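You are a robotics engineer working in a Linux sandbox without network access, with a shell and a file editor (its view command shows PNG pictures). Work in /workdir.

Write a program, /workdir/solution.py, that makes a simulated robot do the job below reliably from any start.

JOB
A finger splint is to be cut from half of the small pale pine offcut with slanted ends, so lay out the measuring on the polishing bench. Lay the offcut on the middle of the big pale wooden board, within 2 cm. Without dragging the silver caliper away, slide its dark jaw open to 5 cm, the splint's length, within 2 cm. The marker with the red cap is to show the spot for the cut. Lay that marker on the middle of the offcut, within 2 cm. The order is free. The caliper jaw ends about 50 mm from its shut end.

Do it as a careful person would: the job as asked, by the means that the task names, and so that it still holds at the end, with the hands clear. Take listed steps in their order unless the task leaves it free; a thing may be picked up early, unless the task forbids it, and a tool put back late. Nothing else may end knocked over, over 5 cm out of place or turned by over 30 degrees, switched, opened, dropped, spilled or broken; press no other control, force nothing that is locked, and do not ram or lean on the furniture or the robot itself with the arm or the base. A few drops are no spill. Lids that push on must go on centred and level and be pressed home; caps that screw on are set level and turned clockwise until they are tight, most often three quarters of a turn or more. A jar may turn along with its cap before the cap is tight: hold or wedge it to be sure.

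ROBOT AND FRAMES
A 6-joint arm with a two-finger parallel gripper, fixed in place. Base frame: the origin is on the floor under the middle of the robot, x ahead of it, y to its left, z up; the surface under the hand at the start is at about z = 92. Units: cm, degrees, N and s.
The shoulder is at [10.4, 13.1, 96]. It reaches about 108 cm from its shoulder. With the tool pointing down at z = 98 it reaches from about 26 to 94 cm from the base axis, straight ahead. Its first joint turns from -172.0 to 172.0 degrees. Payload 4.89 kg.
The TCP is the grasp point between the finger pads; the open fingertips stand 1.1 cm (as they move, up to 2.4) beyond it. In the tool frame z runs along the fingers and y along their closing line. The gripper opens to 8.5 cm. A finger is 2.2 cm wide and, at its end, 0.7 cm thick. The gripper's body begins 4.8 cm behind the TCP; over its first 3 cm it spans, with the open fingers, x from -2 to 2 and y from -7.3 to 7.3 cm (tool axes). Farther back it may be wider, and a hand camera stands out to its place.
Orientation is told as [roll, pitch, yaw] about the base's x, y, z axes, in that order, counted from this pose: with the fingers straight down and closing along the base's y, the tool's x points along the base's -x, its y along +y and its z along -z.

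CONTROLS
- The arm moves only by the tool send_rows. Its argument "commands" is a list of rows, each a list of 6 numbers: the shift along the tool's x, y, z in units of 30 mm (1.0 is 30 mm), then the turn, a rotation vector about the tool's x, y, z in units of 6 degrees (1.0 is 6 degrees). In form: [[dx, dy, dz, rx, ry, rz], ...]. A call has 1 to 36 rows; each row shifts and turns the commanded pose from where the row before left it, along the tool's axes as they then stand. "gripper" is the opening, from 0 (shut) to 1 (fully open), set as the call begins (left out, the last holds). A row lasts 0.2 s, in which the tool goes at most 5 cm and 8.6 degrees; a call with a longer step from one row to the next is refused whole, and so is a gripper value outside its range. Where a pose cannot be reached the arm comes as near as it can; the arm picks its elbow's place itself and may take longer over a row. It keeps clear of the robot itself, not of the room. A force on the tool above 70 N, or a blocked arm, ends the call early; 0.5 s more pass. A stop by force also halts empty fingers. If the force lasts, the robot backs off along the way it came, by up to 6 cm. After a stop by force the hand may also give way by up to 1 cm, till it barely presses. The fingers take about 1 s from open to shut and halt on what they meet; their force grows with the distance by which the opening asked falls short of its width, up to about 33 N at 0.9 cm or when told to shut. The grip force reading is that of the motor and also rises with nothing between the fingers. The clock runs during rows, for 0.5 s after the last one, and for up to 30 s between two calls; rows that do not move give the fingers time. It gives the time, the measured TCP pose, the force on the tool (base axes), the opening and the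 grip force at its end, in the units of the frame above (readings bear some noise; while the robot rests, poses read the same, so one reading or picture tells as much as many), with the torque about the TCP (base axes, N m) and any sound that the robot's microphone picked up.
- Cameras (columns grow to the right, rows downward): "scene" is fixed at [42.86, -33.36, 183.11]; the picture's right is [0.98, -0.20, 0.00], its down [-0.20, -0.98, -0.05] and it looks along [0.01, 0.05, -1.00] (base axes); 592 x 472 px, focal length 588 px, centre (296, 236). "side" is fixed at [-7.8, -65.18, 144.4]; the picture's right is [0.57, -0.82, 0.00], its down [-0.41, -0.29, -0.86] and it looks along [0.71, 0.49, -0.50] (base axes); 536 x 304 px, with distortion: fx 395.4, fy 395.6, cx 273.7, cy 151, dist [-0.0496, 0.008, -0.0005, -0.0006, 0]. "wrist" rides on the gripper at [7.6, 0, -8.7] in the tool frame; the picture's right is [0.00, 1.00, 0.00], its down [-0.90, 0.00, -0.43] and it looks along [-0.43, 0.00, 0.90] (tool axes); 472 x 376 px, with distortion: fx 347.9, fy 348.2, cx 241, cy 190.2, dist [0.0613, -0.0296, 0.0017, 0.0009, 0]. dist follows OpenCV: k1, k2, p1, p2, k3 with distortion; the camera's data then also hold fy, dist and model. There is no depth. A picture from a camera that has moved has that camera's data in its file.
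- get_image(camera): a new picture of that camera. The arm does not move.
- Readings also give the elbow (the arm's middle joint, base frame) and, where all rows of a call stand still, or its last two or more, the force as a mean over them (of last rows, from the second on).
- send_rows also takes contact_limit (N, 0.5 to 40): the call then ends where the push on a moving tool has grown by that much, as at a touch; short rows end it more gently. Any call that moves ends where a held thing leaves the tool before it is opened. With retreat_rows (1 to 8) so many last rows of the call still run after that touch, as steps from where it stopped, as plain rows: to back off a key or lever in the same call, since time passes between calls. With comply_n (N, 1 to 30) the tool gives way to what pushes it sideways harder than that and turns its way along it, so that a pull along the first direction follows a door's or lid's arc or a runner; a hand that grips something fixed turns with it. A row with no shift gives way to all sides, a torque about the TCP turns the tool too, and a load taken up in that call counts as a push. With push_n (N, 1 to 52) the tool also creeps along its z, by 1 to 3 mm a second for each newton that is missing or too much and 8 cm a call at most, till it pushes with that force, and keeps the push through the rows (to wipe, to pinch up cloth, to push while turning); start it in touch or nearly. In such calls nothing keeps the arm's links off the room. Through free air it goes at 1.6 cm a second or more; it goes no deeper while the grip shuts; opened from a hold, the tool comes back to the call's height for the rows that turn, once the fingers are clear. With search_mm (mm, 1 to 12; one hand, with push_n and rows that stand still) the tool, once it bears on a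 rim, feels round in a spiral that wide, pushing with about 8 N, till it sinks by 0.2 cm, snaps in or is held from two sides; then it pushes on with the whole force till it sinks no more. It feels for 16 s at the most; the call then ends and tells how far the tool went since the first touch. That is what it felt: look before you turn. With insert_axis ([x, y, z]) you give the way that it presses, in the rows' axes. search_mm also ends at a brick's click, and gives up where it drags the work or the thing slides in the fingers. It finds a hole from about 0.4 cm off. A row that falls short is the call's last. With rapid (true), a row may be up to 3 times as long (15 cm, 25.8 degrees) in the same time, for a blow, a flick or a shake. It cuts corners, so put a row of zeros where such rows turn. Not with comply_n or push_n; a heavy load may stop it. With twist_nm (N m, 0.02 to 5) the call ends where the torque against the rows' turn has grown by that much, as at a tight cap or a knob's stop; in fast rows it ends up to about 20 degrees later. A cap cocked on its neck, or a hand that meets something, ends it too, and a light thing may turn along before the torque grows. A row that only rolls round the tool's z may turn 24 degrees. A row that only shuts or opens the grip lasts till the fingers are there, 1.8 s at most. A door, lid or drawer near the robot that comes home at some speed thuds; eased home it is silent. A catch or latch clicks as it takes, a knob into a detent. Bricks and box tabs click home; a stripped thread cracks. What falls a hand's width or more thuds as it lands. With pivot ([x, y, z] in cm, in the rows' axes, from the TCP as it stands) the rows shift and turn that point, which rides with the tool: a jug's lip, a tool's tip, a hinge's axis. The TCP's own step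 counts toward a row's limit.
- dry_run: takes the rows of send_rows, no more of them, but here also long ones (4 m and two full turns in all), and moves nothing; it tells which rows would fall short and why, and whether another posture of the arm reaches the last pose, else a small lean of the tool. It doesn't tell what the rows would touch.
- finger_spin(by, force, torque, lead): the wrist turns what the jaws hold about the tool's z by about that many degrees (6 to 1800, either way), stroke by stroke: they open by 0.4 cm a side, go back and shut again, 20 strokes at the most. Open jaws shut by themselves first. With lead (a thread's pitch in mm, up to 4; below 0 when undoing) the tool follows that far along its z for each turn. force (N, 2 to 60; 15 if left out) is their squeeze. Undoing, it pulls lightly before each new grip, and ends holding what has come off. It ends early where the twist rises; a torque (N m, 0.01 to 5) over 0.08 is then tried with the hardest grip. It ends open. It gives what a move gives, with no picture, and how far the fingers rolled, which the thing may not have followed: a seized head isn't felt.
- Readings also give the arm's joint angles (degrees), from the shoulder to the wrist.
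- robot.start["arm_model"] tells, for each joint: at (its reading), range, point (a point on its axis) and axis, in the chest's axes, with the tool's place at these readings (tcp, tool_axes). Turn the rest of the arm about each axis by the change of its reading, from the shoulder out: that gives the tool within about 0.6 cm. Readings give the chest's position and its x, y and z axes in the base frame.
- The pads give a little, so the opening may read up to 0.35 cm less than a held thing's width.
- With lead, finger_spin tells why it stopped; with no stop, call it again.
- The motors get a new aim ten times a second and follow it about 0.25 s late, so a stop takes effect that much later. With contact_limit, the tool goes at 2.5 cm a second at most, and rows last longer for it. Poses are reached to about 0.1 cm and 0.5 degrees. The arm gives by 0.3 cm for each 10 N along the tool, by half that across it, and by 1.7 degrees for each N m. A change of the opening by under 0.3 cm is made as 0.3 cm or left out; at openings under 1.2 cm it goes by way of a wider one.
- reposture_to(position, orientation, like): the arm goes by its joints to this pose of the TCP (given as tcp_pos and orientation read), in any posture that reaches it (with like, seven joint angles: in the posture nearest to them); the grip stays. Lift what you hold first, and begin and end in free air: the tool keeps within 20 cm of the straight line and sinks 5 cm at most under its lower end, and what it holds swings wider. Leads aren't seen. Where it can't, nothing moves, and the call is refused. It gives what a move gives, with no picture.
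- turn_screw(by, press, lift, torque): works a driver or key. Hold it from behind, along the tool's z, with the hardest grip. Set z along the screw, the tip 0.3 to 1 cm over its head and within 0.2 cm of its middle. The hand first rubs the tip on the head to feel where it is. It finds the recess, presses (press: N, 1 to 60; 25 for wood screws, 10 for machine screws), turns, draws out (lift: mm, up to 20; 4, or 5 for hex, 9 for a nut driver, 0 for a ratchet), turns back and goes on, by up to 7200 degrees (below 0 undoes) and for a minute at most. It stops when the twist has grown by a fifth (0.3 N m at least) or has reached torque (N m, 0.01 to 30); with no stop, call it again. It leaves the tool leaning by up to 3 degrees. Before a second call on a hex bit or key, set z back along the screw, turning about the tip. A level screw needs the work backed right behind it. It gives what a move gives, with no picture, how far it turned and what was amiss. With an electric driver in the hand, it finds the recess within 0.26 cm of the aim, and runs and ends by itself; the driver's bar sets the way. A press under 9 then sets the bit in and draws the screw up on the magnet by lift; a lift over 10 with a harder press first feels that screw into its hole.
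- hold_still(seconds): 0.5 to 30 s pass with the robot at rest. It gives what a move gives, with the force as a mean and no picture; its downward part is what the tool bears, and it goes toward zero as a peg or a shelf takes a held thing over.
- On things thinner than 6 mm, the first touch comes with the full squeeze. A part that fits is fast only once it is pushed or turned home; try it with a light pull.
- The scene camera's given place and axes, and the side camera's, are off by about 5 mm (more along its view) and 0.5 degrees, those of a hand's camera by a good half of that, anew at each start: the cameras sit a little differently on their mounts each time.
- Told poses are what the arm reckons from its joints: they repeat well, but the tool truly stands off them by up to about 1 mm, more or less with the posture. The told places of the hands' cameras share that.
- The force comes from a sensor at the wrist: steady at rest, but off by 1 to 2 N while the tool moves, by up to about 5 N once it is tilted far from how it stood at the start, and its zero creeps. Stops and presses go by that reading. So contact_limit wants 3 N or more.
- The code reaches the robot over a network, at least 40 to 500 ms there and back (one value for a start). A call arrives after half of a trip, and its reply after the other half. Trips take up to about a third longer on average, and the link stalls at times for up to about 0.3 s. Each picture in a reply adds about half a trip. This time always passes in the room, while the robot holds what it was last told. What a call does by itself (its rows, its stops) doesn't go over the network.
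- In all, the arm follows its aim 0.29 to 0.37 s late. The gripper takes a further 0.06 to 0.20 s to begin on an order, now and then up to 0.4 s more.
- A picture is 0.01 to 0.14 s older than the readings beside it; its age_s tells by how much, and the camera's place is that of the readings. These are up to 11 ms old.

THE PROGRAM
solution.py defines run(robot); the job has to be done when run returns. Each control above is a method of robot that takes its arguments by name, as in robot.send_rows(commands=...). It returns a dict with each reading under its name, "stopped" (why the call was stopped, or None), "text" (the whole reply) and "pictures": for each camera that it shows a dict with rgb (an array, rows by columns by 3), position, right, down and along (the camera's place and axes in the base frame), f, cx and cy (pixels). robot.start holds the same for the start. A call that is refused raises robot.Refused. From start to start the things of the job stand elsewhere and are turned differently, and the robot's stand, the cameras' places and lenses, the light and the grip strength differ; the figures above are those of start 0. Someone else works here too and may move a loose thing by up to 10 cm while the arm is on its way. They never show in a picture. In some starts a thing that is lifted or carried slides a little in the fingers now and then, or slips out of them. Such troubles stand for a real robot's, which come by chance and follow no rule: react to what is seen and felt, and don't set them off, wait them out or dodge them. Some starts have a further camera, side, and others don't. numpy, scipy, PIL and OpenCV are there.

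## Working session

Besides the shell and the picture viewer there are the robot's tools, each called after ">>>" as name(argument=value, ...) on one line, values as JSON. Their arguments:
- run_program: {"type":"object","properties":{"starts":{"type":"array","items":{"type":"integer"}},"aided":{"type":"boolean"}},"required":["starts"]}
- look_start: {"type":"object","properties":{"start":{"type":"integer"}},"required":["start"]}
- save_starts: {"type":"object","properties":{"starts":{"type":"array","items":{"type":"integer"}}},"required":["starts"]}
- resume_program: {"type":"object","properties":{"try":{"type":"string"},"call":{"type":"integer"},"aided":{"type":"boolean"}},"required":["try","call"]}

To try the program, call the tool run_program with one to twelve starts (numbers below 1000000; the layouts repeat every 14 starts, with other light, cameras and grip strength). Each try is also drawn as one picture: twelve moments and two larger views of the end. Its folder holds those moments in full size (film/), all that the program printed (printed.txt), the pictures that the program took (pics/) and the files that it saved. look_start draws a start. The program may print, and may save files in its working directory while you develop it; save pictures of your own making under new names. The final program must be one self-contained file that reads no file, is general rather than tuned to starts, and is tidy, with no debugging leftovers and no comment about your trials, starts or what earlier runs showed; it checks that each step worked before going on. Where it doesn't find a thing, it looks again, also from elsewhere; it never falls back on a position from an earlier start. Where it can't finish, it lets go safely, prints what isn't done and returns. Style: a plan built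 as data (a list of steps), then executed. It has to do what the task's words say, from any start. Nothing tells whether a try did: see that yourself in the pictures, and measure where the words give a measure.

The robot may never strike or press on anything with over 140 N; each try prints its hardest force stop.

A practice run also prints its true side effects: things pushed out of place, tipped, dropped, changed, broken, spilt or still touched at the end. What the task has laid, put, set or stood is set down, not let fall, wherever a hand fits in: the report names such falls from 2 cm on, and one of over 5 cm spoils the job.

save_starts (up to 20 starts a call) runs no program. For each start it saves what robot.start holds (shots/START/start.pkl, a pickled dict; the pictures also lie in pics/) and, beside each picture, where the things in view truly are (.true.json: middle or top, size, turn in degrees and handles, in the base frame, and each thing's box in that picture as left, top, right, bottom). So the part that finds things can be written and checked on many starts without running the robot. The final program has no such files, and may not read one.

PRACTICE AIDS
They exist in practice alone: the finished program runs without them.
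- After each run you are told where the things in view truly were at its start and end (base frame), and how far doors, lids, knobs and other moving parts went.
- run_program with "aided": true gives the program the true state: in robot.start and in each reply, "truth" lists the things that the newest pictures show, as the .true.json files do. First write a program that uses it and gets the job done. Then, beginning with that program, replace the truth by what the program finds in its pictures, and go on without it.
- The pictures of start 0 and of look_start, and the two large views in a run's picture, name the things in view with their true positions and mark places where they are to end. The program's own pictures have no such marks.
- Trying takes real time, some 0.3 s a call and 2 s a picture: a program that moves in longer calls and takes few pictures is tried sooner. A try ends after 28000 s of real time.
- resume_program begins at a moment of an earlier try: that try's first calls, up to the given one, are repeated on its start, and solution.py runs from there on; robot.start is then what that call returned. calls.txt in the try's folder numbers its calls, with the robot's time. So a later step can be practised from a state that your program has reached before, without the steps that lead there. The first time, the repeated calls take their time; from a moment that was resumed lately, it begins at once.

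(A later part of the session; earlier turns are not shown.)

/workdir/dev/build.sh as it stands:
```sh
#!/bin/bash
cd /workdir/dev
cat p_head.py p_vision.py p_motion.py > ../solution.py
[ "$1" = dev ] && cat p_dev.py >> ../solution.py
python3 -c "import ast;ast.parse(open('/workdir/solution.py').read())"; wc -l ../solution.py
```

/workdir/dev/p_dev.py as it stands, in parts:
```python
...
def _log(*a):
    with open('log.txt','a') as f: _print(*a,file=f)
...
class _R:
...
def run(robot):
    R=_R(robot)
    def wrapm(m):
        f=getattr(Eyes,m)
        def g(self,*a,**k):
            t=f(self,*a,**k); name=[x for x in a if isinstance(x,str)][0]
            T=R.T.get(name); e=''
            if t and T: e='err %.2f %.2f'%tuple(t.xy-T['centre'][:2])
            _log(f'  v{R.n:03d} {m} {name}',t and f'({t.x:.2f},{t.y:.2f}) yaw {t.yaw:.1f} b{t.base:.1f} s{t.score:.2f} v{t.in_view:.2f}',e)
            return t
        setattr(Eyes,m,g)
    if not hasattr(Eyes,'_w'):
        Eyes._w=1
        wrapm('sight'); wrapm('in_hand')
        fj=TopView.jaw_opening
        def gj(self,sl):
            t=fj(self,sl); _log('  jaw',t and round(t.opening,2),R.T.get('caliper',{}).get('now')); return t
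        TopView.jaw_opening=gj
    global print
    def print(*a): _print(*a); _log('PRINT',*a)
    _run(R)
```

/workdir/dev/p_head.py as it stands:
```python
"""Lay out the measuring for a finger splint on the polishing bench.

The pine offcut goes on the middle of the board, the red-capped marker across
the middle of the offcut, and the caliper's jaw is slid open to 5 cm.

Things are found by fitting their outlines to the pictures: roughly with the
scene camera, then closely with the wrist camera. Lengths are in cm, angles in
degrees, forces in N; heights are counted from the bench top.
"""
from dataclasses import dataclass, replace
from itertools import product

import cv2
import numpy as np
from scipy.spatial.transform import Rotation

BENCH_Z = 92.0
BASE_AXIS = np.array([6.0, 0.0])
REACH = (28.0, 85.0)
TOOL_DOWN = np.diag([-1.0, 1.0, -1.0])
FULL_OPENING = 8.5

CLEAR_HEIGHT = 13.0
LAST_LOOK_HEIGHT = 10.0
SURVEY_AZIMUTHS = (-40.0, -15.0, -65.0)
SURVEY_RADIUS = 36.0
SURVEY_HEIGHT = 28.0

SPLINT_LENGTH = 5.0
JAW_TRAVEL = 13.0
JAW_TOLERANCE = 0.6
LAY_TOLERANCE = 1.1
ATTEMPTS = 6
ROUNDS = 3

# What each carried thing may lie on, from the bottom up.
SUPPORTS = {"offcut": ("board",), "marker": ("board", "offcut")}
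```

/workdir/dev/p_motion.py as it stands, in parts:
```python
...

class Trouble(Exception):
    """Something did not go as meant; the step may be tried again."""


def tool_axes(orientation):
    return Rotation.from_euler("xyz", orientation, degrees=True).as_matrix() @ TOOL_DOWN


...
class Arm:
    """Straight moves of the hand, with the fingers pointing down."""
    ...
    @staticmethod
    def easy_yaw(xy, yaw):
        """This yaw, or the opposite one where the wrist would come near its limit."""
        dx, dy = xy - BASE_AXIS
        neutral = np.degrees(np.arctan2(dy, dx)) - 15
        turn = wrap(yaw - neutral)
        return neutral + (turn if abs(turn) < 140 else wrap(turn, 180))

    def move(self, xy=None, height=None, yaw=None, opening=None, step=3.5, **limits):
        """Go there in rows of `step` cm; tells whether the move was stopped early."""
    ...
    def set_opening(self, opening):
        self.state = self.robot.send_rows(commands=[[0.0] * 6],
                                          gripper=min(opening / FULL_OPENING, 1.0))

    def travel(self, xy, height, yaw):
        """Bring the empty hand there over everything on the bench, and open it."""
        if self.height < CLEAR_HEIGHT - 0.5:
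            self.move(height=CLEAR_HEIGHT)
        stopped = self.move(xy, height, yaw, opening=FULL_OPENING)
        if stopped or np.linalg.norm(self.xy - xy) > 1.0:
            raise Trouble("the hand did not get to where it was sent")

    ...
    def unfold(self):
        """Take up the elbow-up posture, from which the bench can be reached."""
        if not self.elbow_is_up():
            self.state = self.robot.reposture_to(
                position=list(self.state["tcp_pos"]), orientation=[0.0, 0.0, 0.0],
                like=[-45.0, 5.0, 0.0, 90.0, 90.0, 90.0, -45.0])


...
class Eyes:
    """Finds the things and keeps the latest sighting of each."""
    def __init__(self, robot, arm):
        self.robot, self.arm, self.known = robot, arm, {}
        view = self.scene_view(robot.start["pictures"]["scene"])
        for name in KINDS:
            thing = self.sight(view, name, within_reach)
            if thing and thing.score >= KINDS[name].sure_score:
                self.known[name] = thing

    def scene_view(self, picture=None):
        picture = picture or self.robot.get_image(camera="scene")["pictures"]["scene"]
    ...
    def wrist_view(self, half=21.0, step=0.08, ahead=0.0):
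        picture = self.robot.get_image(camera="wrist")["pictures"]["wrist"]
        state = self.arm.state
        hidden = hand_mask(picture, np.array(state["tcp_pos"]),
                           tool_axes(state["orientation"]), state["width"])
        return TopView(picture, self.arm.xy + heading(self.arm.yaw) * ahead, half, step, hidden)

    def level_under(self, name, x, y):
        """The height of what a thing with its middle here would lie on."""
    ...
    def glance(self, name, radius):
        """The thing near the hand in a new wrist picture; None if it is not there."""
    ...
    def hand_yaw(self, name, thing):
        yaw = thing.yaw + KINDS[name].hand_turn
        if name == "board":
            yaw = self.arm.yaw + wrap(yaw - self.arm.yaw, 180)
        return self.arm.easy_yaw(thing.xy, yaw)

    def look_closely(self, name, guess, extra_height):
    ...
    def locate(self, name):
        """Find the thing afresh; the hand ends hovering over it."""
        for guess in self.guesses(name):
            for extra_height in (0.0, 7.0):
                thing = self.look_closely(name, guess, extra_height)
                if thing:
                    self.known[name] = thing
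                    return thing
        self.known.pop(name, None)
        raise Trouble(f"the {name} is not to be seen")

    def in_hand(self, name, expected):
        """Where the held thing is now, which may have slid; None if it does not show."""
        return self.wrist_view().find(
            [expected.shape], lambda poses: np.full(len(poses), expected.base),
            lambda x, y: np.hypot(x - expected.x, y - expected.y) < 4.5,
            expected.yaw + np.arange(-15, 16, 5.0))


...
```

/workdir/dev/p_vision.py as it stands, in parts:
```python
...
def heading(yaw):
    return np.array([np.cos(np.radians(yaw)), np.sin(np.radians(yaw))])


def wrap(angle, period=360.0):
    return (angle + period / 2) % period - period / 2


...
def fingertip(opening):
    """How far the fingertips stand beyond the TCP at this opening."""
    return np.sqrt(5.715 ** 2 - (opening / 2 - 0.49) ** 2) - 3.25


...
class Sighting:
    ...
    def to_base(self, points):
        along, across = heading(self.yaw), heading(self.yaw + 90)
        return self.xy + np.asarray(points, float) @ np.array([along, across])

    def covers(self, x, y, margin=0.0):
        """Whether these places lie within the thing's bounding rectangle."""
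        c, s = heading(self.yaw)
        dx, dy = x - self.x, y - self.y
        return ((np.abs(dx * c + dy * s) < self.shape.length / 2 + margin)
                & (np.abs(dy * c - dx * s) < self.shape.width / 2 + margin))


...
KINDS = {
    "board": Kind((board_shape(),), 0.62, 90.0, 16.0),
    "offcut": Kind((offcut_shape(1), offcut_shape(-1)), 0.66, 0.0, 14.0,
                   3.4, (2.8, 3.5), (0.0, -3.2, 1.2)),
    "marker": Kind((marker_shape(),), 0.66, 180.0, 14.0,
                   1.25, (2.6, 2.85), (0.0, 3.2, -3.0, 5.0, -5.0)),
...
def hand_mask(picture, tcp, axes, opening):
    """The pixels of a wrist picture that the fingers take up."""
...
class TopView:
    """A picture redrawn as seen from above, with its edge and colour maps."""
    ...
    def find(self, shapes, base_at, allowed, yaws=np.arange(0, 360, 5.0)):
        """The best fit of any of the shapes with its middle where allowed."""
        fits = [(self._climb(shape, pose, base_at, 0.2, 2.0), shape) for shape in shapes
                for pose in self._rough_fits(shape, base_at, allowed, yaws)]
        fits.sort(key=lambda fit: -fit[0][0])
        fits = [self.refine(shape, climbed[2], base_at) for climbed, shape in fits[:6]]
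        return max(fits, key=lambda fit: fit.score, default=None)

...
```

```bash
cd /workdir/dev && cp p_motion.py p_motion_old.py && python3 - <<'E'
import re
h=open('p_head.py').read()
h=h.replace("LAST_LOOK_HEIGHT = 10.0","LAST_LOOK_HEIGHT = 7.0\nFINGER_PLAY = 1.4")
h=h.replace("LAY_TOLERANCE = 1.1","LAY_TOLERANCE = 1.2")
open('p_head.py','w').write(h)
m=open('p_motion.py').read()

m=m.replace('''class Trouble(Exception):
    """Something did not go as meant; the step may be tried again."""
''','''class Trouble(Exception):
    """Something did not go as meant; the step may be tried again."""


class DeadEnd(Trouble):
    """A trouble that another try would not mend."""
''')
m=m.replace('''    def easy_yaw(xy, yaw):
        """This yaw, or the opposite one where the wrist would come near its limit."""
        dx, dy = xy - BASE_AXIS
        neutral = np.degrees(np.arctan2(dy, dx)) - 15
        turn = wrap(yaw - neutral)
        return neutral + (turn if abs(turn) < 140 else wrap(turn, 180))
''','''    def easy_yaw(xy, yaw, most=140.0):
        """This yaw, or the opposite one where it would wind the wrist by over `most`."""
        dx, dy = xy - BASE_AXIS
        neutral = np.degrees(np.arctan2(dy, dx)) - 15
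        turn = wrap(yaw - neutral)
        return neutral + (turn if abs(turn) < most else wrap(turn, 180))
''')
m=m.replace('''        self.robot, self.arm, self.known = robot, arm, {}
''','''        self.robot, self.arm, self.known = robot, arm, {}
        self.camera_error = None
''')
m=m.replace('''        state = self.arm.state
        hidden = hand_mask(''','''        state = self.arm.state
        if self.camera_error is not None:
            shift = rotation(self.arm.yaw) @ self.camera_error
            picture = {**picture, "position": picture["position"] - np.append(shift, 0.0)}
        hidden = hand_mask(''')
m=m.replace('''        yaw = thing.yaw + KINDS[name].hand_turn
        if name == "board":
            yaw = self.arm.yaw + wrap(yaw - self.arm.yaw, 180)
        return self.arm.easy_yaw(thing.xy, yaw)
''','''        yaw = thing.yaw + KINDS[name].hand_turn
        return self.arm.easy_yaw(thing.xy, yaw, 90.0 if name == "board" else 140.0)
''')
m=m.replace('''        raise Trouble(f"the {name} is not to be seen")
''','''        raise DeadEnd(f"the {name} is not to be seen")

    def calibrate(self, name):
        """Measure how far the wrist camera sits off its told place, by two views of a thing."""
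        arm = self.arm
        first, first_yaw = self.locate(name), arm.yaw
        arm.travel(arm.xy, arm.height, arm.easy_yaw(arm.xy, first_yaw + 90, most=90.0))
        second = self.glance(name, 3.0)
        if second is None or np.linalg.norm(first.xy - second.xy) > 1.7:
            raise Trouble(f"two views of the {name} do not agree")
        self.camera_error = np.linalg.solve(rotation(first_yaw) - rotation(arm.yaw),
                                            first.xy - second.xy)
''')
a=m.index('    def in_hand(self')
m=m[:a]+'''    def in_hand(self, expected):
        """Where the held thing is, which may have slid; as expected if it does not show."""
        def between_fingers(x, y):
            dx, dy = heading(expected.yaw)
            return expected.covers(x, y, 1.0) & (np.abs((y - expected.y) * dx - (x - expected.x) * dy) < 1.2)

        held = self.wrist_view().find([expected.shape], lambda poses: np.full(len(poses), expected.base),
                                      between_fingers, expected.yaw + np.arange(-15, 16, 5.0))
        return held if held and held.score > 0.66 and held.in_view > 0.6 else expected


# ---------------------------------------------------------------- handling

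class Worker:
    """Takes hold of things, carries them and sets them down."""

    def __init__(self, robot):
        self.arm = Arm(robot)
        self.eyes = Eyes(robot, self.arm)
        self.holding = None
        self.taken_from = {}

    def neighbours(self, name):
        """The known things that stand high enough to be in the way beside this one."""
        level = self.eyes.known[name].base + 0.5
        return [thing for other, thing in self.eyes.known.items() if other != name and thing.top > level]

    def free_places(self, name):
        """Where along the thing both fingers would keep clear of its known neighbours."""
        kind, thing = KINDS[name], self.eyes.known[name]
        inner = (kind.grip_width + FINGER_PLAY) / 2
        fingers = np.array(list(product((-1.2, 0.0, 1.2), np.linspace(-1, 1, 9) * (inner + 1.6))))
        return [place for place in kind.grip_places
                if not any(other.covers(*thing.to_base(fingers + (place, 0.0)).T).any()
                           for other in self.neighbours(name))]

    def take_hold(self, name):
        """Grip the thing that was just located, trying one place after another."""
        arm, kind, thing = self.arm, KINDS[name], self.eyes.known[name]
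        yaw = self.eyes.hand_yaw(name, thing)
        best, highest = thing.base + np.array(kind.grip_heights)
        for place in self.free_places(name):
            arm.move(thing.xy, thing.base + LAST_LOOK_HEIGHT, yaw, opening=kind.grip_width + FINGER_PLAY)
            arm.set_opening(kind.grip_width + FINGER_PLAY)
            again = self.eyes.glance(name, 3.0)
            if again is None or np.linalg.norm(again.xy - thing.xy) > 0.8:
                raise Trouble(f"the {name} is no longer where it was")
            if place:
                arm.move(thing.to_base((place, 0.0)))
            touched = arm.move(thing.to_base((place, 0.0)), best, yaw, step=0.4, contact_limit=4.0)
            if arm.height <= highest:
                if touched:
                    arm.move(height=arm.height + 0.15)
                self.holding = name
                arm.set_opening(0.0)
                self.check_grip()
                return
            arm.move(height=thing.base + LAST_LOOK_HEIGHT)
        self.make_room(name)
        raise Trouble(f"there was no room for the fingers beside the {name}")

    def make_room(self, name):
        """Draw a hemmed-in thing sideways under the fingertips, away from its nearest neighbour."""
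        arm, thing = self.arm, self.eyes.known[name]
        nearest = min(self.neighbours(name), default=thing,
                      key=lambda other: np.linalg.norm(other.xy - thing.xy) - other.shape.length / 2)
        away = heading(thing.yaw + 90)
        away *= np.copysign(1.0, away @ (thing.xy - nearest.xy))
        arm.travel(thing.xy, CLEAR_HEIGHT, arm.easy_yaw(thing.xy, thing.yaw + 90, most=90.0))
        arm.set_opening(0.0)
        if arm.move(height=thing.top + fingertip(0.0) - 0.5, step=0.4, contact_limit=3.0):
            arm.move(arm.xy + 2.0 * away, step=0.15, push_n=3.0)

    def check_grip(self):
        name = self.holding
        if abs(self.arm.opening - KINDS[name].grip_width) > 0.45:
            raise Trouble(f"the {name} is not between the fingers")

    def shift(self, *goal, **options):
        """Move with the held thing, and make sure that it came along."""
        stopped = self.arm.move(*goal, **options)
        if stopped:
            self.arm.set_opening(0.0)
        self.check_grip()
        return stopped

    def carry(self, name, xy, yaw, level):
        """Lay the thing that was just located with its middle at xy, on that level."""
        arm, known = self.arm, self.eyes.known
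        thing = known[name]
        self.take_hold(name)
        self.taken_from.setdefault(name, thing)
        hang, facing = arm.height - thing.base, thing.yaw - arm.yaw
        lever = rotation(-arm.yaw) @ (thing.xy - arm.xy)

        def carried(base):
            x, y = arm.xy + rotation(arm.yaw) @ lever
            return replace(thing, x=x, y=y, yaw=arm.yaw + facing, base=base)

        over = max(level, thing.base, *(known[n].top for n in SUPPORTS[name] if n in known)) + 0.8
        hand_yaw = arm.easy_yaw(xy, arm.yaw + wrap(yaw - thing.yaw, 180))
        try:
            self.shift(height=over + hang, step=1.0)
            if self.shift(xy - rotation(hand_yaw) @ lever, over + hang, hand_yaw, step=1.5):
                raise Trouble(f"the {name} was stopped on its way")
            miss = xy - self.eyes.in_hand(carried(over)).xy
            if np.linalg.norm(miss) > 0.5:
                lever = rotation(-arm.yaw) @ (xy - miss - arm.xy)
                self.shift(arm.xy + miss, over + hang, hand_yaw, step=1.0)
            if not self.shift(height=level + hang - 0.5, step=0.15, contact_limit=3.0):
                raise Trouble(f"nothing was felt under the {name}")
            self.release()
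        finally:
            known[name] = carried(float(self.eyes.level_under(name, *carried(0.0).xy)))

    def release(self):
        self.arm.set_opening(self.arm.opening + FINGER_PLAY)
        self.holding = None
        self.arm.move(height=CLEAR_HEIGHT + 2.0)

    def let_go(self):
        """Put down whatever the hand still holds and get clear of the bench."""
        if self.holding and self.arm.opening > 0.5:
            if self.holding in SUPPORTS:
                self.arm.move(height=fingertip(0.0), step=0.2, contact_limit=3.0)
            self.release()
        self.holding = None
        if self.arm.height < CLEAR_HEIGHT - 0.5:
            self.arm.move(height=CLEAR_HEIGHT)


# -------------------------------------------------------------------- plan

@dataclass(frozen=True)
class Calibrate:
    """Find the wrist camera's mounting error by looking at a thing from two sides."""
    thing: str

    def __str__(self):
        return f"check the wrist camera on the {self.thing}"

    def is_done(self, worker):
        return worker.eyes.camera_error is not None

    def attempt(self, worker):
        worker.eyes.calibrate(self.thing)


@dataclass(frozen=True)
class Lay:
    """Lay a thing on the middle of another, turned as it lies or across that one."""
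    thing: str
    on: str
    across: bool = False

    def __str__(self):
        return f"lay the {self.thing} on the middle of the {self.on}"

    def is_done(self, worker):
        target = worker.eyes.locate(self.on)
        thing = worker.eyes.locate(self.thing)
        return np.linalg.norm(thing.xy - target.xy) < LAY_TOLERANCE

    def attempt(self, worker):
        known = worker.eyes.known
        target, thing = known[self.on], known[self.thing]
        for other, home in worker.taken_from.items():
            if self.thing in SUPPORTS[other] and known.get(other, home).base > 0:
                worker.eyes.locate(other)
                worker.carry(other, home.xy, home.yaw, home.base)
                return
        worker.carry(self.thing, target.xy, target.yaw + 90 if self.across else thing.yaw, target.top)


@dataclass(frozen=True)
class SlideJaw:
    """Slide the caliper's jaw to an opening, pressing its frame onto the bench meanwhile."""
    opening: float

    def __str__(self):
        return f"slide the caliper's jaw open to {self.opening:g} cm"

    def is_done(self, worker):
        return abs(worker.eyes.locate("caliper").opening - self.opening) < JAW_TOLERANCE

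    def attempt(self, worker):
        before = worker.eyes.known["caliper"]
        worker.take_hold("caliper")
        stroke = heading(before.yaw) * (self.opening - before.opening)
        worker.shift(worker.arm.xy + stroke, step=0.25, push_n=8.0)
        worker.release()
        worker.eyes.known["caliper"] = replace(before, x=before.x + stroke[0], y=before.y + stroke[1])
        after = worker.eyes.locate("caliper")
        drag = after.to_base((-after.opening, 0.0)) - before.to_base((-before.opening, 0.0))
        if np.linalg.norm(drag) > 2.5:
            raise DeadEnd("the whole caliper has moved")


PLAN = [
    Calibrate("offcut"),
    Lay("offcut", on="board"),
    Lay("marker", on="offcut", across=True),
    SlideJaw(SPLINT_LENGTH),
]


def carry_out(step, worker):
    """Work at a step till a look shows it done. Returns the tries it took; None if it failed."""
    for tries in range(ATTEMPTS + 1):
        try:
            if step.is_done(worker):
                return tries
            if tries < ATTEMPTS:
                step.attempt(worker)
        except Trouble as trouble:
            print(f"To {step}: {trouble}.")
            worker.let_go()
            if isinstance(trouble, DeadEnd):
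                break
    return None


def run(robot):
    """Go through the plan, and again till a whole round finds nothing left to do."""
    worker = Worker(robot)
    tries = {}
    try:
        worker.arm.unfold()
        for _ in range(ROUNDS):
            for step in PLAN:
                if tries.get(step, 0) is not None:
                    tries[step] = carry_out(step, worker)
            if not any(tries.values()):
                break
    except robot.Refused as refusal:
        print(f"The robot refused a move: {refusal}")
    finally:
        worker.let_go()
    undone = [step for step in PLAN if tries.get(step) is None]
    for step in undone:
        print(f"Not done: {step}.")
    if not undone:
        print("The measuring is laid out.")
'''
m=m.replace('''        """Find the thing afresh; the hand ends hovering over it."""
''','''        """Find the thing afresh; the hand ends hovering over it."""
        if self.just_seen[0] == name and self.just_seen[1] is self.arm.state:
            return self.known[name]
''').replace('''                    self.known[name] = thing
                    return thing
        self.known.pop''','''                    self.known[name], self.just_seen = thing, (name, self.arm.state)
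                    return thing
        self.known.pop''').replace("        self.camera_error = None\n","        self.camera_error = None\n        self.just_seen = (None, None)\n")
open('p_motion.py','w').write(m)
v=open('p_vision.py').read()
v=v.replace('''def wrap(angle''','''def rotation(yaw):
    return np.column_stack([heading(yaw), heading(yaw + 90)])


def wrap(angle''')
v=v.replace('''        along, across = heading(self.yaw), heading(self.yaw + 90)
        return self.xy + np.asarray(points, float) @ np.array([along, across])
''','''        return self.xy + np.asarray(points, float) @ rotation(self.yaw).T
''')
open('p_vision.py','w').write(v)
d=open('p_dev.py').read()
d=d.replace("name=[x for x in a if isinstance(x,str)][0]","name=([x for x in a if isinstance(x,str)] or [[n for n in KINDS if a[0].shape in KINDS[n].shapes][0]])[0]")
d=d.replace("        fj=TopView.jaw_opening","""        fc=Eyes.calibrate
        def gc(self,n):
            fc(self,n); _log('  CAL',self.camera_error.round(2))
        Eyes.calibrate=gc
        fj=TopView.jaw_opening""")
open('p_dev.py','w').write(d)
E
./build.sh dev
```

```text
924 ../solution.py
```

>>> run_program(starts=[4,14,9,6], aided=true)

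```text
start 4: the program ran to its end; ended at 138 s after 69 calls; force stops 0; side effects: none; picture: runs/016_start4/film.png
truly, at the start (base frame, cm): split pine offcut middle [49.0, -25.8, 92.9], turned -90.0 degrees; bare maple board middle [55.0, -37.0, 92.9], turned 180.0 degrees; caliper jaw middle [57.7, -57.1, 93.0], slid to -0.0 (shut 0.0, open 13.0); marker middle [50.3, -51.3, 92.8], turned 177.0 degrees; felt bob middle [48.8, -17.8, 93.1], turned 75.0 degrees; wood block middle [51.0, -11.0, 92.6], turned 180.0 degrees; polishing compound bar middle [67.0, -25.0, 95.9], turned 175.0 degrees; polishing compound bar middle [67.0, -25.0, 93.3], turned -175.0 degrees; sanding drum middle [46.8, -4.0, 92.7], turned 148.0 degrees; sanding drum middle [61.0, -6.2, 92.7], turned -94.0 degrees; hex nut middle [65.4, -13.5, 92.4], turned 106.0 degrees; pin punch middle [63.0, -8.9, 92.4], turned -153.0 degrees; marker middle [70.1, -20.5, 92.8], turned -167.0 degrees; rotary tool cord middle [60.2, 9.4, 118.5]; hand file middle [65.5, -17.8, 93.0], turned -168.0 degrees; grinding point middle [67.9, -4.8, 92.4], turned 144.0 degrees
truly, at the end (base frame, cm): split pine offcut middle [54.9, -37.6, 94.7], turned -90.0 degrees; bare maple board middle [55.0, -37.0, 92.9], turned 180.0 degrees; caliper jaw middle [52.9, -57.2, 93.0], slid to 4.75 (shut 0.0, open 13.0); marker middle [54.9, -37.7, 96.4], turned 180.0 degrees; slide caliper middle [51.0, -58.8, 92.2], turned -179.0 degrees; sanding drum middle [59.6, -65.5, 92.7], turned 2.0 degrees; felt bob middle [46.9, -69.0, 93.1], turned -94.0 degrees; marker middle [66.6, -46.8, 92.8], turned -168.0 degrees; hex nut middle [47.6, -72.9, 92.4], turned 59.0 degrees; grinding point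 middle [70.9, -59.5, 92.4], turned 161.0 degrees; polishing compound bar middle [70.2, -64.0, 93.3], turned -179.0 degrees; rag middle [62.7, -73.2, 93.3], its own corners [[69.5, -77.4, 93.4], [62.6, -77.2, 92.1], [59.7, -79.7, 92.1], [53.6, -68.0, 92.1]], 47% lying open; sanding drum middle [74.0, -56.5, 92.7], turned 152.0 degrees; grinding point middle [75.6, -61.7, 92.4], turned 113.0 degrees; polishing compound bar middle [84.0, -62.0, 119.9], turned -100.0 degrees; screwdriver middle [79.2, -42.3, 93.6], turned 179.0 degrees
truly, parts that move: caliper jaw slides from 0 (shut) to 130 (open) mm: -0 at the start, -0 to 47.5 on the way, 47.5 at the end
To slide the caliper's jaw open to 5 cm: the caliper is no longer where it was.
The measuring is laid out.

start 14: the program ran to its end; ended at 157 s after 96 calls; force stops 0; side effects: none; picture: runs/016_start14/film.png
truly, at the start (base frame, cm): split pine offcut middle [49.0, -20.8, 92.9], turned -90.0 degrees; bare maple board middle [55.0, -32.0, 92.9], turned 180.0 degrees; caliper jaw middle [57.7, -52.1, 93.0], slid to -0.0 (shut 0.0, open 13.0); marker middle [49.2, -44.7, 92.8], turned 177.0 degrees; slide caliper middle [51.0, -53.7, 92.2], turned 180.0 degrees; felt bob middle [46.9, -64.0, 93.1], turned -94.0 degrees
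truly, at the end (base frame, cm): split pine offcut middle [55.2, -31.9, 94.7], turned -90.0 degrees; bare maple board middle [55.0, -32.0, 92.9], turned 180.0 degrees; caliper jaw middle [53.0, -52.4, 93.0], slid to 4.61 (shut 0.0, open 13.0); marker middle [55.3, -32.0, 96.4], turned 180.0 degrees; slide caliper middle [50.9, -54.0, 92.2], turned 180.0 degrees; sanding drum middle [59.6, -60.5, 92.7], turned 2.0 degrees; felt bob middle [46.9, -64.0, 93.1], turned -94.0 degrees; hex nut middle [47.6, -67.9, 92.4], turned 59.0 degrees; marker middle [66.6, -41.8, 92.8], turned -168.0 degrees; grinding point middle [70.9, -54.5, 92.4], turned 161.0 degrees; polishing compound bar middle [70.2, -59.0, 93.3], turned -179.0 degrees; rag middle [62.7, -68.2, 93.3], its own corners [[69.5, -72.4, 93.4], [62.6, -72.2, 92.1], [59.7, -74.7, 92.1], [53.6, -63.0, 92.1]], 47% lying open; sanding drum middle [74.0, -51.5, 92.7], turned 152.0 degrees; grinding point middle [75.6, -56.7, 92.4], turned 113.0 degrees; ball bearing middle [46.1, -76.5, 92.5], turned 7.0 degrees; polishing compound bar middle [84.0, -57.0, 119.9], turned -100.0 degrees
truly, parts that move: caliper jaw slides from 0 (shut) to 130 (open) mm: -0 at the start, -0 to 46.1 on the way, 46.1 at the end
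To slide the caliper's jaw open to 5 cm: the caliper is no longer where it was.
To slide the caliper's jaw open to 5 cm: the caliper is no longer where it was.
To slide the caliper's jaw open to 5 cm: the caliper is no longer where it was.
To slide the caliper's jaw open to 5 cm: the caliper is no longer where it was.
The measuring is laid out.

start 9: the program ran to its end; ended at 155 s after 88 calls; force stops 0; side effects: none; picture: runs/016_start9/film.png
truly, at the start (base frame, cm): split pine offcut middle [49.0, -15.8, 92.9], turned -90.0 degrees; bare maple board middle [55.0, -27.0, 92.9], turned 180.0 degrees; caliper jaw middle [57.7, -47.1, 93.0], slid to -0.0 (shut 0.0, open 13.0); marker middle [48.5, -40.5, 92.8], turned 177.0 degrees; slide caliper middle [51.0, -48.7, 92.2], turned 180.0 degrees; marker middle [66.6, -36.8, 92.8], turned -168.0 degrees; polishing compound bar middle [67.0, -15.0, 95.9], turned 175.0 degrees; felt bob middle [48.8, -7.7, 93.1], turned 75.0 degrees; polishing compound bar middle [67.0, -15.0, 93.3], turned -175.0 degrees; felt bob middle [46.9, -59.0, 93.1], turned -94.0 degrees; sanding drum middle [59.6, -55.5, 92.7], turned 2.0 degrees; hex nut middle [47.7, -62.8, 92.4], turned 59.0 degrees; wood block middle [51.0, -1.0, 92.6], turned 180.0 degrees; grinding point middle [70.9, -49.5, 92.4], turned 161.0 degrees; sanding drum middle [74.1, -46.4, 92.7], turned 152.0 degrees; marker middle [70.1, -10.4, 92.8], turned -167.0 degrees
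truly, at the end (base frame, cm): split pine offcut middle [55.0, -26.9, 94.7], turned -91.0 degrees; bare maple board middle [55.0, -27.0, 92.9], turned 180.0 degrees; caliper jaw middle [52.9, -47.0, 93.0], slid to 4.82 (shut 0.0, open 13.0); marker middle [55.0, -26.9, 96.4], turned 179.0 degrees; slide caliper middle [51.0, -48.7, 92.2], turned -179.0 degrees; sanding drum middle [59.6, -55.5, 92.7], turned 2.0 degrees; felt bob middle [46.9, -59.0, 93.1], turned -94.0 degrees; marker middle [66.6, -36.8, 92.8], turned -168.0 degrees; hex nut middle [47.7, -62.8, 92.4], turned 59.0 degrees; grinding point middle [70.9, -49.5, 92.4], turned 161.0 degrees; polishing compound bar middle [70.2, -53.9, 93.3], turned -179.0 degrees; rag middle [62.7, -63.1, 93.3], its own corners [[69.6, -67.3, 93.4], [62.6, -67.2, 92.1], [59.8, -69.7, 92.1], [53.6, -57.9, 92.1]], 47% lying open; sanding drum middle [74.1, -46.4, 92.7], turned 152.0 degrees; grinding point middle [75.6, -51.7, 92.4], turned 113.0 degrees; polishing compound bar middle [84.0, -52.0, 119.9], turned -100.0 degrees; felt bob middle [89.6, -49.2, 110.8], turned 180.0 degrees
truly, parts that move: caliper jaw slides from 0 (shut) to 130 (open) mm: -0 at the start, -0 to 48.2 on the way, 48.2 at the end
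To lay the marker on the middle of the offcut: the marker is no longer where it was.
To slide the caliper's jaw open to 5 cm: the caliper is no longer where it was.
The measuring is laid out.

start 6: the program ran to its end; ended at 121 s after 72 calls; force stops 0; side effects: none; picture: runs/016_start6/film.png
truly, at the start (base frame, cm): split pine offcut middle [49.0, -20.8, 92.9], turned -90.0 degrees; bare maple board middle [55.0, -32.0, 92.9], turned 180.0 degrees; caliper jaw middle [57.7, -52.1, 93.0], slid to -0.0 (shut 0.0, open 13.0); marker middle [48.2, -44.9, 92.8], turned 177.0 degrees; felt bob middle [46.9, -64.0, 93.1], turned -94.0 degrees; hex nut middle [47.7, -67.8, 92.4], turned 59.0 degrees; slide caliper middle [51.0, -53.7, 92.2], turned 180.0 degrees; ball bearing middle [46.2, -76.5, 92.5], turned 7.0 degrees
truly, at the end (base frame, cm): split pine offcut middle [55.3, -31.9, 94.7], turned -91.0 degrees; bare maple board middle [55.0, -32.0, 92.9], turned 180.0 degrees; caliper jaw middle [52.9, -52.3, 93.0], slid to 4.7 (shut 0.0, open 13.0); marker middle [55.4, -32.0, 96.4], turned 179.0 degrees; slide caliper middle [51.0, -53.9, 92.2], turned -180.0 degrees; sanding drum middle [59.6, -60.5, 92.7], turned 2.0 degrees; felt bob middle [46.9, -64.0, 93.1], turned -94.0 degrees; hex nut middle [47.7, -67.8, 92.4], turned 59.0 degrees; marker middle [66.6, -41.8, 92.8], turned -168.0 degrees; grinding point middle [70.9, -54.5, 92.4], turned 161.0 degrees; polishing compound bar middle [70.2, -58.9, 93.3], turned -179.0 degrees; rag middle [62.7, -68.1, 93.3], its own corners [[69.6, -72.3, 93.4], [62.6, -72.2, 92.1], [59.8, -74.7, 92.1], [53.6, -62.9, 92.1]], 47% lying open; sanding drum middle [74.1, -51.4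, 92.7], turned 152.0 degrees; grinding point middle [75.6, -56.7, 92.4], turned 113.0 degrees; screwdriver middle [79.2, -37.3, 93.6], turned 179.0 degrees; polishing compound bar middle [67.0, -20.0, 95.9], turned 175.0 degrees
truly, parts that move: caliper jaw slides from 0 (shut) to 130 (open) mm: -0 at the start, -0 to 47 on the way, 47 at the end
The measuring is laid out.
```

```bash
cd /workdir/runs; for s in 4 14 9 6; do echo == $s; grep -E "sight|in_hand|PRINT|TRUE|CAL|jaw|stopped" 016_start$s/log.txt | grep -v v000 | cut -c1-125; done
```

```text
== 4
  v001 sight offcut (49.04,-25.97) yaw -89.9 b0.0 s0.85 v1.00 err 0.04 -0.17
  v002 sight offcut (49.02,-25.70) yaw -89.9 b0.0 s0.86 v1.00 err 0.02 0.10
  CAL [0.13 0.15]
  v003 sight board (54.94,-37.06) yaw -180.0 b0.0 s0.88 v1.00 err -0.06 -0.06
  v004 sight offcut (48.86,-25.82) yaw -89.8 b0.0 s0.87 v1.00 err -0.14 -0.02
  v005 sight offcut (48.88,-25.76) yaw -90.2 b0.0 s0.81 v1.00 err -0.12 0.04
      TRUE offcut [49.0, -25.8, 92.9] -> [55.1, -37.0, 95.6] -90.0 1 None
  v006 in_hand offcut (55.09,-36.47) yaw -89.8 b2.6 s0.71 v0.80 err -0.01 0.53
   t39.3 send 10 {'contact_limit': 3.0} [54.75, -37.69, 96.62] -89.8 F [0.5, -0.2, 1.0] w 3.52 stopped in row 8: the force on
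      TRUE offcut [55.1, -37.0, 95.6] -> [54.9, -37.6, 94.7] -90.0 0 None
  v007 sight board (54.91,-37.13) yaw -179.4 b0.0 s0.78 v1.00 err -0.09 -0.13
  v008 sight offcut (54.79,-37.72) yaw -90.2 b1.8 s0.80 v1.00 err -0.11 -0.12
  v009 sight marker (50.15,-51.35) yaw 177.4 b0.0 s0.87 v1.00 err -0.15 -0.05
  v010 sight marker (50.11,-51.37) yaw 177.0 b0.0 s0.89 v1.00 err -0.19 -0.07
      TRUE marker [50.3, -51.3, 92.8] -> [54.9, -37.7, 97.2] 180.0 1 None
  v011 in_hand marker (54.58,-37.81) yaw 179.6 b4.5 s0.73 v0.83 err -0.32 -0.11
   t72.7 send 10 {'contact_limit': 3.0} [54.78, -37.71, 98.25] -0.3 F [0.3, -0.4, 1.5] w 1.2 stopped in row 8: the force on t
      TRUE marker [54.9, -37.7, 97.2] -> [54.9, -37.7, 96.4] 180.0 0 None
  v012 sight offcut (54.76,-37.74) yaw -89.8 b1.8 s0.76 v1.00 err -0.14 -0.14
  v013 sight marker (54.76,-37.79) yaw -179.6 b3.7 s0.73 v1.00 err -0.14 -0.09
  v014 sight caliper (57.28,-56.96) yaw -179.3 b0.0 s0.79 v0.98 err -0.42 0.14
  jaw -0.06 -0.0
  v015 sight caliper (57.13,-56.98) yaw -179.0 b0.0 s0.66 v0.87 err -0.57 0.12
  jaw None -0.0
PRINT To slide the caliper's jaw open to 5 cm: the caliper is no longer where it was.
  v016 sight caliper (57.33,-56.94) yaw -179.2 b0.0 s0.72 v0.98 err -0.37 0.16
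  jaw -0.1 -0.0
  v017 sight caliper (57.18,-56.95) yaw 179.5 b0.0 s0.66 v0.87 err -0.52 0.15
  jaw 8.14 -0.0
      TRUE caliper [57.7, -57.1, 93.0] -> [52.9, -57.2, 93.0] None None 4.75
  v018 sight caliper (52.67,-57.08) yaw -178.8 b0.0 s0.82 v1.00 err -0.23 0.12
  jaw 4.5 4.75
  v019 sight board (54.72,-37.09) yaw 0.0 b0.0 s0.64 v1.00 err -0.28 -0.09
  v020 sight offcut (54.77,-37.72) yaw -90.1 b1.8 s0.76 v1.00 err -0.13 -0.12
  v021 sight marker (54.77,-37.81) yaw -179.6 b3.7 s0.74 v1.00 err -0.13 -0.11
  v022 sight caliper (52.66,-57.09) yaw -178.9 b0.0 s0.83 v0.98 err -0.24 0.11
  jaw 4.5 4.75
PRINT The measuring is laid out.
== 14
  v001 sight offcut (49.32,-21.47) yaw -89.6 b0.0 s0.87 v1.00 err 0.32 -0.67
  v002 sight offcut (49.70,-20.73) yaw -90.0 b0.0 s0.85 v1.00 err 0.70 0.07
  CAL [0.56 0.18]
  v003 sight board (55.18,-32.11) yaw 0.2 b0.0 s0.85 v1.00 err 0.18 -0.11
  v004 sight offcut (49.13,-21.00) yaw -89.9 b0.0 s0.89 v1.00 err 0.13 -0.20
  v005 sight offcut (49.14,-20.98) yaw -90.2 b0.0 s0.82 v1.00 err 0.14 -0.18
      TRUE offcut [49.0, -20.8, 92.9] -> [55.3, -31.9, 95.5] -90.0 1 None
  v006 in_hand offcut (55.46,-31.77) yaw -90.4 b2.6 s0.71 v0.77 err 0.16 0.13
   t33.5 send 10 {'contact_limit': 3.0} [55.21, -32.14, 96.55] -89.9 F [-0.2, 0.2, 0.3] w 3.52 stopped in row 8: the force on
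      TRUE offcut [55.3, -31.9, 95.5] -> [55.2, -31.9, 94.7] -90.0 0 None
  v007 sight board (55.17,-32.14) yaw 0.0 b0.0 s0.81 v1.00 err 0.17 -0.14
  v008 sight offcut (55.41,-32.13) yaw -90.2 b1.8 s0.78 v1.00 err 0.21 -0.23
  v009 sight marker (49.27,-44.89) yaw 177.3 b0.0 s0.87 v1.00 err 0.07 -0.19
  v010 sight marker (49.23,-44.83) yaw 177.2 b0.0 s0.87 v1.00 err 0.03 -0.13
      TRUE marker [49.2, -44.7, 92.8] -> [55.3, -32.0, 97.2] 180.0 1 None
  v011 in_hand marker (55.25,-32.17) yaw 179.3 b4.5 s0.79 v0.81 err -0.05 -0.17
   t62.7 send 10 {'contact_limit': 3.0} [55.43, -32.07, 98.22] -0.4 F [-0.3, 0.1, 0.6] w 1.2 stopped in row 9: the force on t
      TRUE marker [55.3, -32.0, 97.2] -> [55.3, -32.0, 96.4] 180.0 0 None
  v012 sight offcut (55.39,-32.04) yaw -89.9 b1.8 s0.72 v1.00 err 0.19 -0.14
  v013 sight marker (55.26,-32.13) yaw -180.0 b3.7 s0.79 v1.00 err -0.04 -0.13
  v014 sight caliper (57.63,-52.13) yaw -179.4 b0.0 s0.77 v1.00 err -0.07 -0.03
  jaw -0.02 -0.0
  v015 sight caliper (57.62,-52.05) yaw -179.0 b0.0 s0.67 v0.88 err -0.08 0.05
  jaw None -0.0
PRINT To slide the caliper's jaw open to 5 cm: the caliper is no longer where it was.
  v016 sight caliper (57.59,-52.13) yaw -180.0 b0.0 s0.78 v1.00 err -0.11 -0.03
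  jaw 0.1 -0.0
  v017 sight caliper (57.50,-52.08) yaw -179.0 b0.0 s0.63 v0.87 err -0.20 0.02
  jaw 5.26 -0.0
      TRUE caliper [57.7, -52.1, 93.0] -> [54.0, -52.2, 93.0] None None 3.61
  v018 sight caliper (53.97,-52.24) yaw -179.4 b0.0 s0.80 v1.00 err -0.03 -0.04
  jaw 3.62 3.61
  v019 sight caliper (53.91,-52.17) yaw -178.0 b0.0 s0.67 v0.88 err -0.09 0.03
  jaw None 3.61
PRINT To slide the caliper's jaw open to 5 cm: the caliper is no longer where it was.
  v020 sight caliper (53.97,-52.27) yaw -179.8 b0.0 s0.82 v1.00 err -0.03 -0.07
  jaw 3.62 3.61
  v021 sight caliper (53.92,-52.20) yaw -178.8 b0.0 s0.69 v0.88 err -0.08 0.00
  jaw None 3.61
PRINT To slide the caliper's jaw open to 5 cm: the caliper is no longer where it was.
  v022 sight caliper (54.01,-52.27) yaw -179.8 b0.0 s0.84 v1.00 err 0.01 -0.07
  jaw 3.62 3.61
  v023 sight caliper (53.94,-52.24) yaw -178.6 b0.0 s0.68 v0.91 err -0.06 -0.04
  jaw None 3.61
PRINT To slide the caliper's jaw open to 5 cm: the caliper is no longer where it was.
  v024 sight caliper (53.97,-52.28) yaw -180.0 b0.0 s0.82 v1.00 err -0.03 -0.08
  jaw 3.62 3.61
  v025 sight caliper (53.92,-52.13) yaw -177.6 b0.0 s0.70 v0.91 err -0.08 0.07
  jaw 3.62 3.61
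      TRUE caliper [54.0, -52.2, 93.0] -> [53.0, -52.4, 93.0] None None 4.61
  v026 sight caliper (52.92,-52.40) yaw -179.4 b0.0 s0.84 v1.00 err -0.08 -0.00
  jaw 4.7 4.61
  v027 sight board (55.11,-32.10) yaw 0.0 b0.0 s0.79 v1.00 err 0.11 -0.10
  v028 sight offcut (55.37,-32.15) yaw -90.1 b1.8 s0.72 v1.00 err 0.17 -0.25
  v029 sight marker (55.23,-32.14) yaw -180.0 b3.7 s0.81 v1.00 err -0.07 -0.14
  v030 sight caliper (52.96,-52.38) yaw -179.4 b0.0 s0.84 v1.00 err -0.04 0.02
  jaw 4.66 4.61
PRINT The measuring is laid out.
== 9
  v001 sight offcut (49.08,-15.76) yaw -90.0 b0.0 s0.90 v1.00 err 0.08 0.04
  v002 sight offcut (49.11,-15.59) yaw -90.0 b0.0 s0.86 v1.00 err 0.11 0.21
  CAL [0.1  0.07]
  v003 sight board (54.97,-26.87) yaw -179.8 b0.0 s0.83 v1.00 err -0.03 0.13
  v004 sight offcut (48.97,-15.68) yaw -90.2 b0.0 s0.89 v1.00 err -0.03 0.12
  v005 sight offcut (49.01,-15.76) yaw -90.7 b0.0 s0.80 v1.00 err 0.01 0.04
      TRUE offcut [49.0, -15.8, 92.9] -> [55.0, -26.9, 95.6] -90.0 0 None
  v006 in_hand offcut (55.05,-26.55) yaw -89.2 b2.6 s0.72 v0.79 err 0.05 0.35
   t34.5 send 11 {'contact_limit': 3.0} [54.96, -26.84, 96.6] -90.3 F [-0.4, 0.0, 1.1] w 3.48 stopped in row 9: the force on 
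      TRUE offcut [55.0, -26.9, 95.6] -> [55.0, -26.9, 94.7] -91.0 0 None
  v007 sight board (55.02,-26.82) yaw 0.2 b0.0 s0.83 v1.00 err 0.02 0.18
  v008 sight offcut (55.00,-26.88) yaw -91.5 b1.8 s0.76 v1.00 err 0.00 0.02
  v009 sight marker (48.38,-40.39) yaw 177.4 b0.0 s0.86 v1.00 err -0.12 0.11
      TRUE marker [48.5, -40.5, 92.8] -> [56.3, -42.0, 92.8] 178.0 1 None
  v010 sight marker (47.94,-42.39) yaw 7.7 b0.0 s0.46 v0.73 err -8.36 -0.39
PRINT To lay the marker on the middle of the offcut: the marker is no longer where it was.
  v011 sight offcut (54.99,-26.86) yaw -91.2 b1.8 s0.77 v1.00 err -0.01 0.04
  v012 sight marker (56.32,-41.90) yaw 177.7 b0.0 s0.88 v1.00 err 0.02 0.10
  v013 sight marker (56.32,-41.91) yaw 177.6 b0.0 s0.88 v1.00 err 0.02 0.09
  v014 sight marker (56.26,-41.88) yaw 177.6 b0.0 s0.88 v1.00 err -0.04 0.12
      TRUE marker [56.3, -42.0, 92.8] -> [55.1, -26.9, 97.3] 179.0 0 None
  v015 in_hand marker (55.00,-26.81) yaw 178.8 b4.5 s0.77 v0.81 err -0.10 0.09
   t80.5 send 10 {'contact_limit': 3.0} [54.98, -26.93, 98.21] -1.2 F [-1.0, -0.1, 1.2] w 1.21 stopped in row 9: the force on
      TRUE marker [55.1, -26.9, 97.3] -> [55.0, -26.9, 96.4] 179.0 0 None
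  v016 sight offcut (55.03,-26.83) yaw -91.1 b1.8 s0.72 v1.00 err 0.03 0.07
  v017 sight marker (54.89,-26.82) yaw 178.7 b3.7 s0.79 v1.00 err -0.11 0.08
  v018 sight caliper (57.49,-46.87) yaw -179.5 b0.0 s0.85 v1.00 err -0.21 0.23
  jaw 0.02 -0.0
  v019 sight caliper (57.58,-46.85) yaw -179.4 b0.0 s0.69 v0.91 err -0.12 0.25
  jaw 5.18 -0.0
      TRUE caliper [57.7, -47.1, 93.0] -> [53.6, -47.1, 93.0] None None 4.1
  v020 sight caliper (53.38,-46.89) yaw -179.0 b0.0 s0.81 v1.00 err -0.22 0.21
  jaw 4.18 4.1
  v021 sight caliper (53.39,-46.81) yaw -178.5 b0.0 s0.69 v0.87 err -0.21 0.29
  jaw None 4.1
PRINT To slide the caliper's jaw open to 5 cm: the caliper is no longer where it was.
  v022 sight caliper (53.42,-46.81) yaw -179.0 b0.0 s0.79 v0.98 err -0.18 0.29
  jaw 4.14 4.1
  v023 sight caliper (53.37,-46.78) yaw -178.5 b0.0 s0.68 v0.87 err -0.23 0.32
  jaw 4.18 4.1
      TRUE caliper [53.6, -47.1, 93.0] -> [52.9, -47.0, 93.0] None None 4.82
  v024 sight caliper (52.65,-46.79) yaw -178.3 b0.0 s0.82 v0.98 err -0.25 0.21
  jaw 4.9 4.82
  v025 sight board (54.99,-26.81) yaw 0.0 b0.0 s0.78 v1.00 err -0.01 0.19
  v026 sight offcut (55.00,-26.91) yaw -91.8 b1.8 s0.72 v1.00 err 0.00 -0.01
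  v027 sight marker (54.91,-26.84) yaw 179.0 b3.7 s0.76 v1.00 err -0.09 0.06
  v028 sight caliper (52.71,-46.84) yaw -178.8 b0.0 s0.80 v0.98 err -0.19 0.16
  jaw 4.86 4.82
PRINT The measuring is laid out.
== 6
  v001 sight offcut (48.83,-20.65) yaw -90.2 b0.0 s0.88 v1.00 err -0.17 0.15
  v002 sight offcut (48.89,-21.00) yaw -90.2 b0.0 s0.87 v1.00 err -0.11 -0.20
  CAL [-0.14 -0.21]
  v003 sight board (55.06,-31.95) yaw -179.8 b0.0 s0.87 v1.00 err 0.06 0.05
  v004 sight offcut (49.04,-20.85) yaw -90.7 b0.0 s0.88 v1.00 err 0.04 -0.05
  v005 sight offcut (49.07,-20.73) yaw -90.0 b0.0 s0.82 v1.00 err 0.07 0.07
      TRUE offcut [49.0, -20.8, 92.9] -> [55.2, -31.9, 95.6] -91.0 0 None
  v006 in_hand offcut (55.33,-31.74) yaw -89.8 b2.6 s0.73 v0.80 err 0.13 0.16
   t32.3 send 11 {'contact_limit': 3.0} [55.21, -32.0, 96.58] -90.5 F [0.1, -0.1, 0.8] w 3.53 stopped in row 9: the force on 
      TRUE offcut [55.2, -31.9, 95.6] -> [55.3, -31.9, 94.7] -91.0 0 None
  v007 sight board (55.07,-31.89) yaw -180.0 b0.0 s0.84 v1.00 err 0.07 0.11
  v008 sight offcut (55.32,-31.96) yaw -91.2 b1.8 s0.77 v1.00 err 0.02 -0.06
  v009 sight marker (48.16,-44.88) yaw 176.6 b0.0 s0.87 v1.00 err -0.04 0.02
  v010 sight marker (48.19,-44.93) yaw 177.0 b0.0 s0.86 v1.00 err -0.01 -0.03
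      TRUE marker [48.2, -44.9, 92.8] -> [55.4, -32.0, 97.3] 179.0 0 None
  v011 in_hand marker (55.46,-32.02) yaw 178.5 b4.5 s0.79 v0.83 err 0.06 -0.02
   t60.0 send 10 {'contact_limit': 3.0} [55.28, -31.99, 98.13] -1.1 F [0.3, 0.1, 0.7] w 1.2 stopped in row 9: the force on th
      TRUE marker [55.4, -32.0, 97.3] -> [55.4, -32.0, 96.4] 179.0 0 None
  v012 sight offcut (55.34,-31.97) yaw -91.3 b1.8 s0.72 v1.00 err 0.04 -0.07
  v013 sight marker (55.34,-32.03) yaw 178.1 b3.7 s0.80 v1.00 err -0.06 -0.03
  v014 sight caliper (57.51,-51.96) yaw -179.7 b0.0 s0.80 v1.00 err -0.19 0.14
  jaw 0.02 -0.0
  v015 sight caliper (57.51,-51.95) yaw -179.0 b0.0 s0.67 v0.85 err -0.19 0.15
  jaw 5.26 -0.0
      TRUE caliper [57.7, -52.1, 93.0] -> [53.6, -52.3, 93.0] None None 4.06
  v016 sight caliper (53.48,-52.11) yaw -179.6 b0.0 s0.83 v1.00 err -0.12 0.19
  jaw 4.06 4.06
  v017 sight caliper (53.46,-52.11) yaw -178.7 b0.0 s0.72 v0.85 err -0.14 0.19
  jaw 4.14 4.06
      TRUE caliper [53.6, -52.3, 93.0] -> [52.9, -52.3, 93.0] None None 4.7
  v018 sight caliper (52.89,-52.19) yaw -179.4 b0.0 s0.80 v0.98 err -0.01 0.11
  jaw 4.66 4.7
  v019 sight board (55.06,-31.97) yaw 0.0 b0.0 s0.79 v1.00 err 0.06 0.03
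  v020 sight offcut (55.29,-31.96) yaw -91.1 b1.8 s0.75 v1.00 err -0.01 -0.06
  v021 sight marker (55.30,-32.03) yaw 178.9 b3.7 s0.80 v1.00 err -0.10 -0.03
  v022 sight caliper (52.82,-52.16) yaw -179.3 b0.0 s0.83 v0.96 err -0.08 0.14
  jaw 4.74 4.7
PRINT The measuring is laid out.
```

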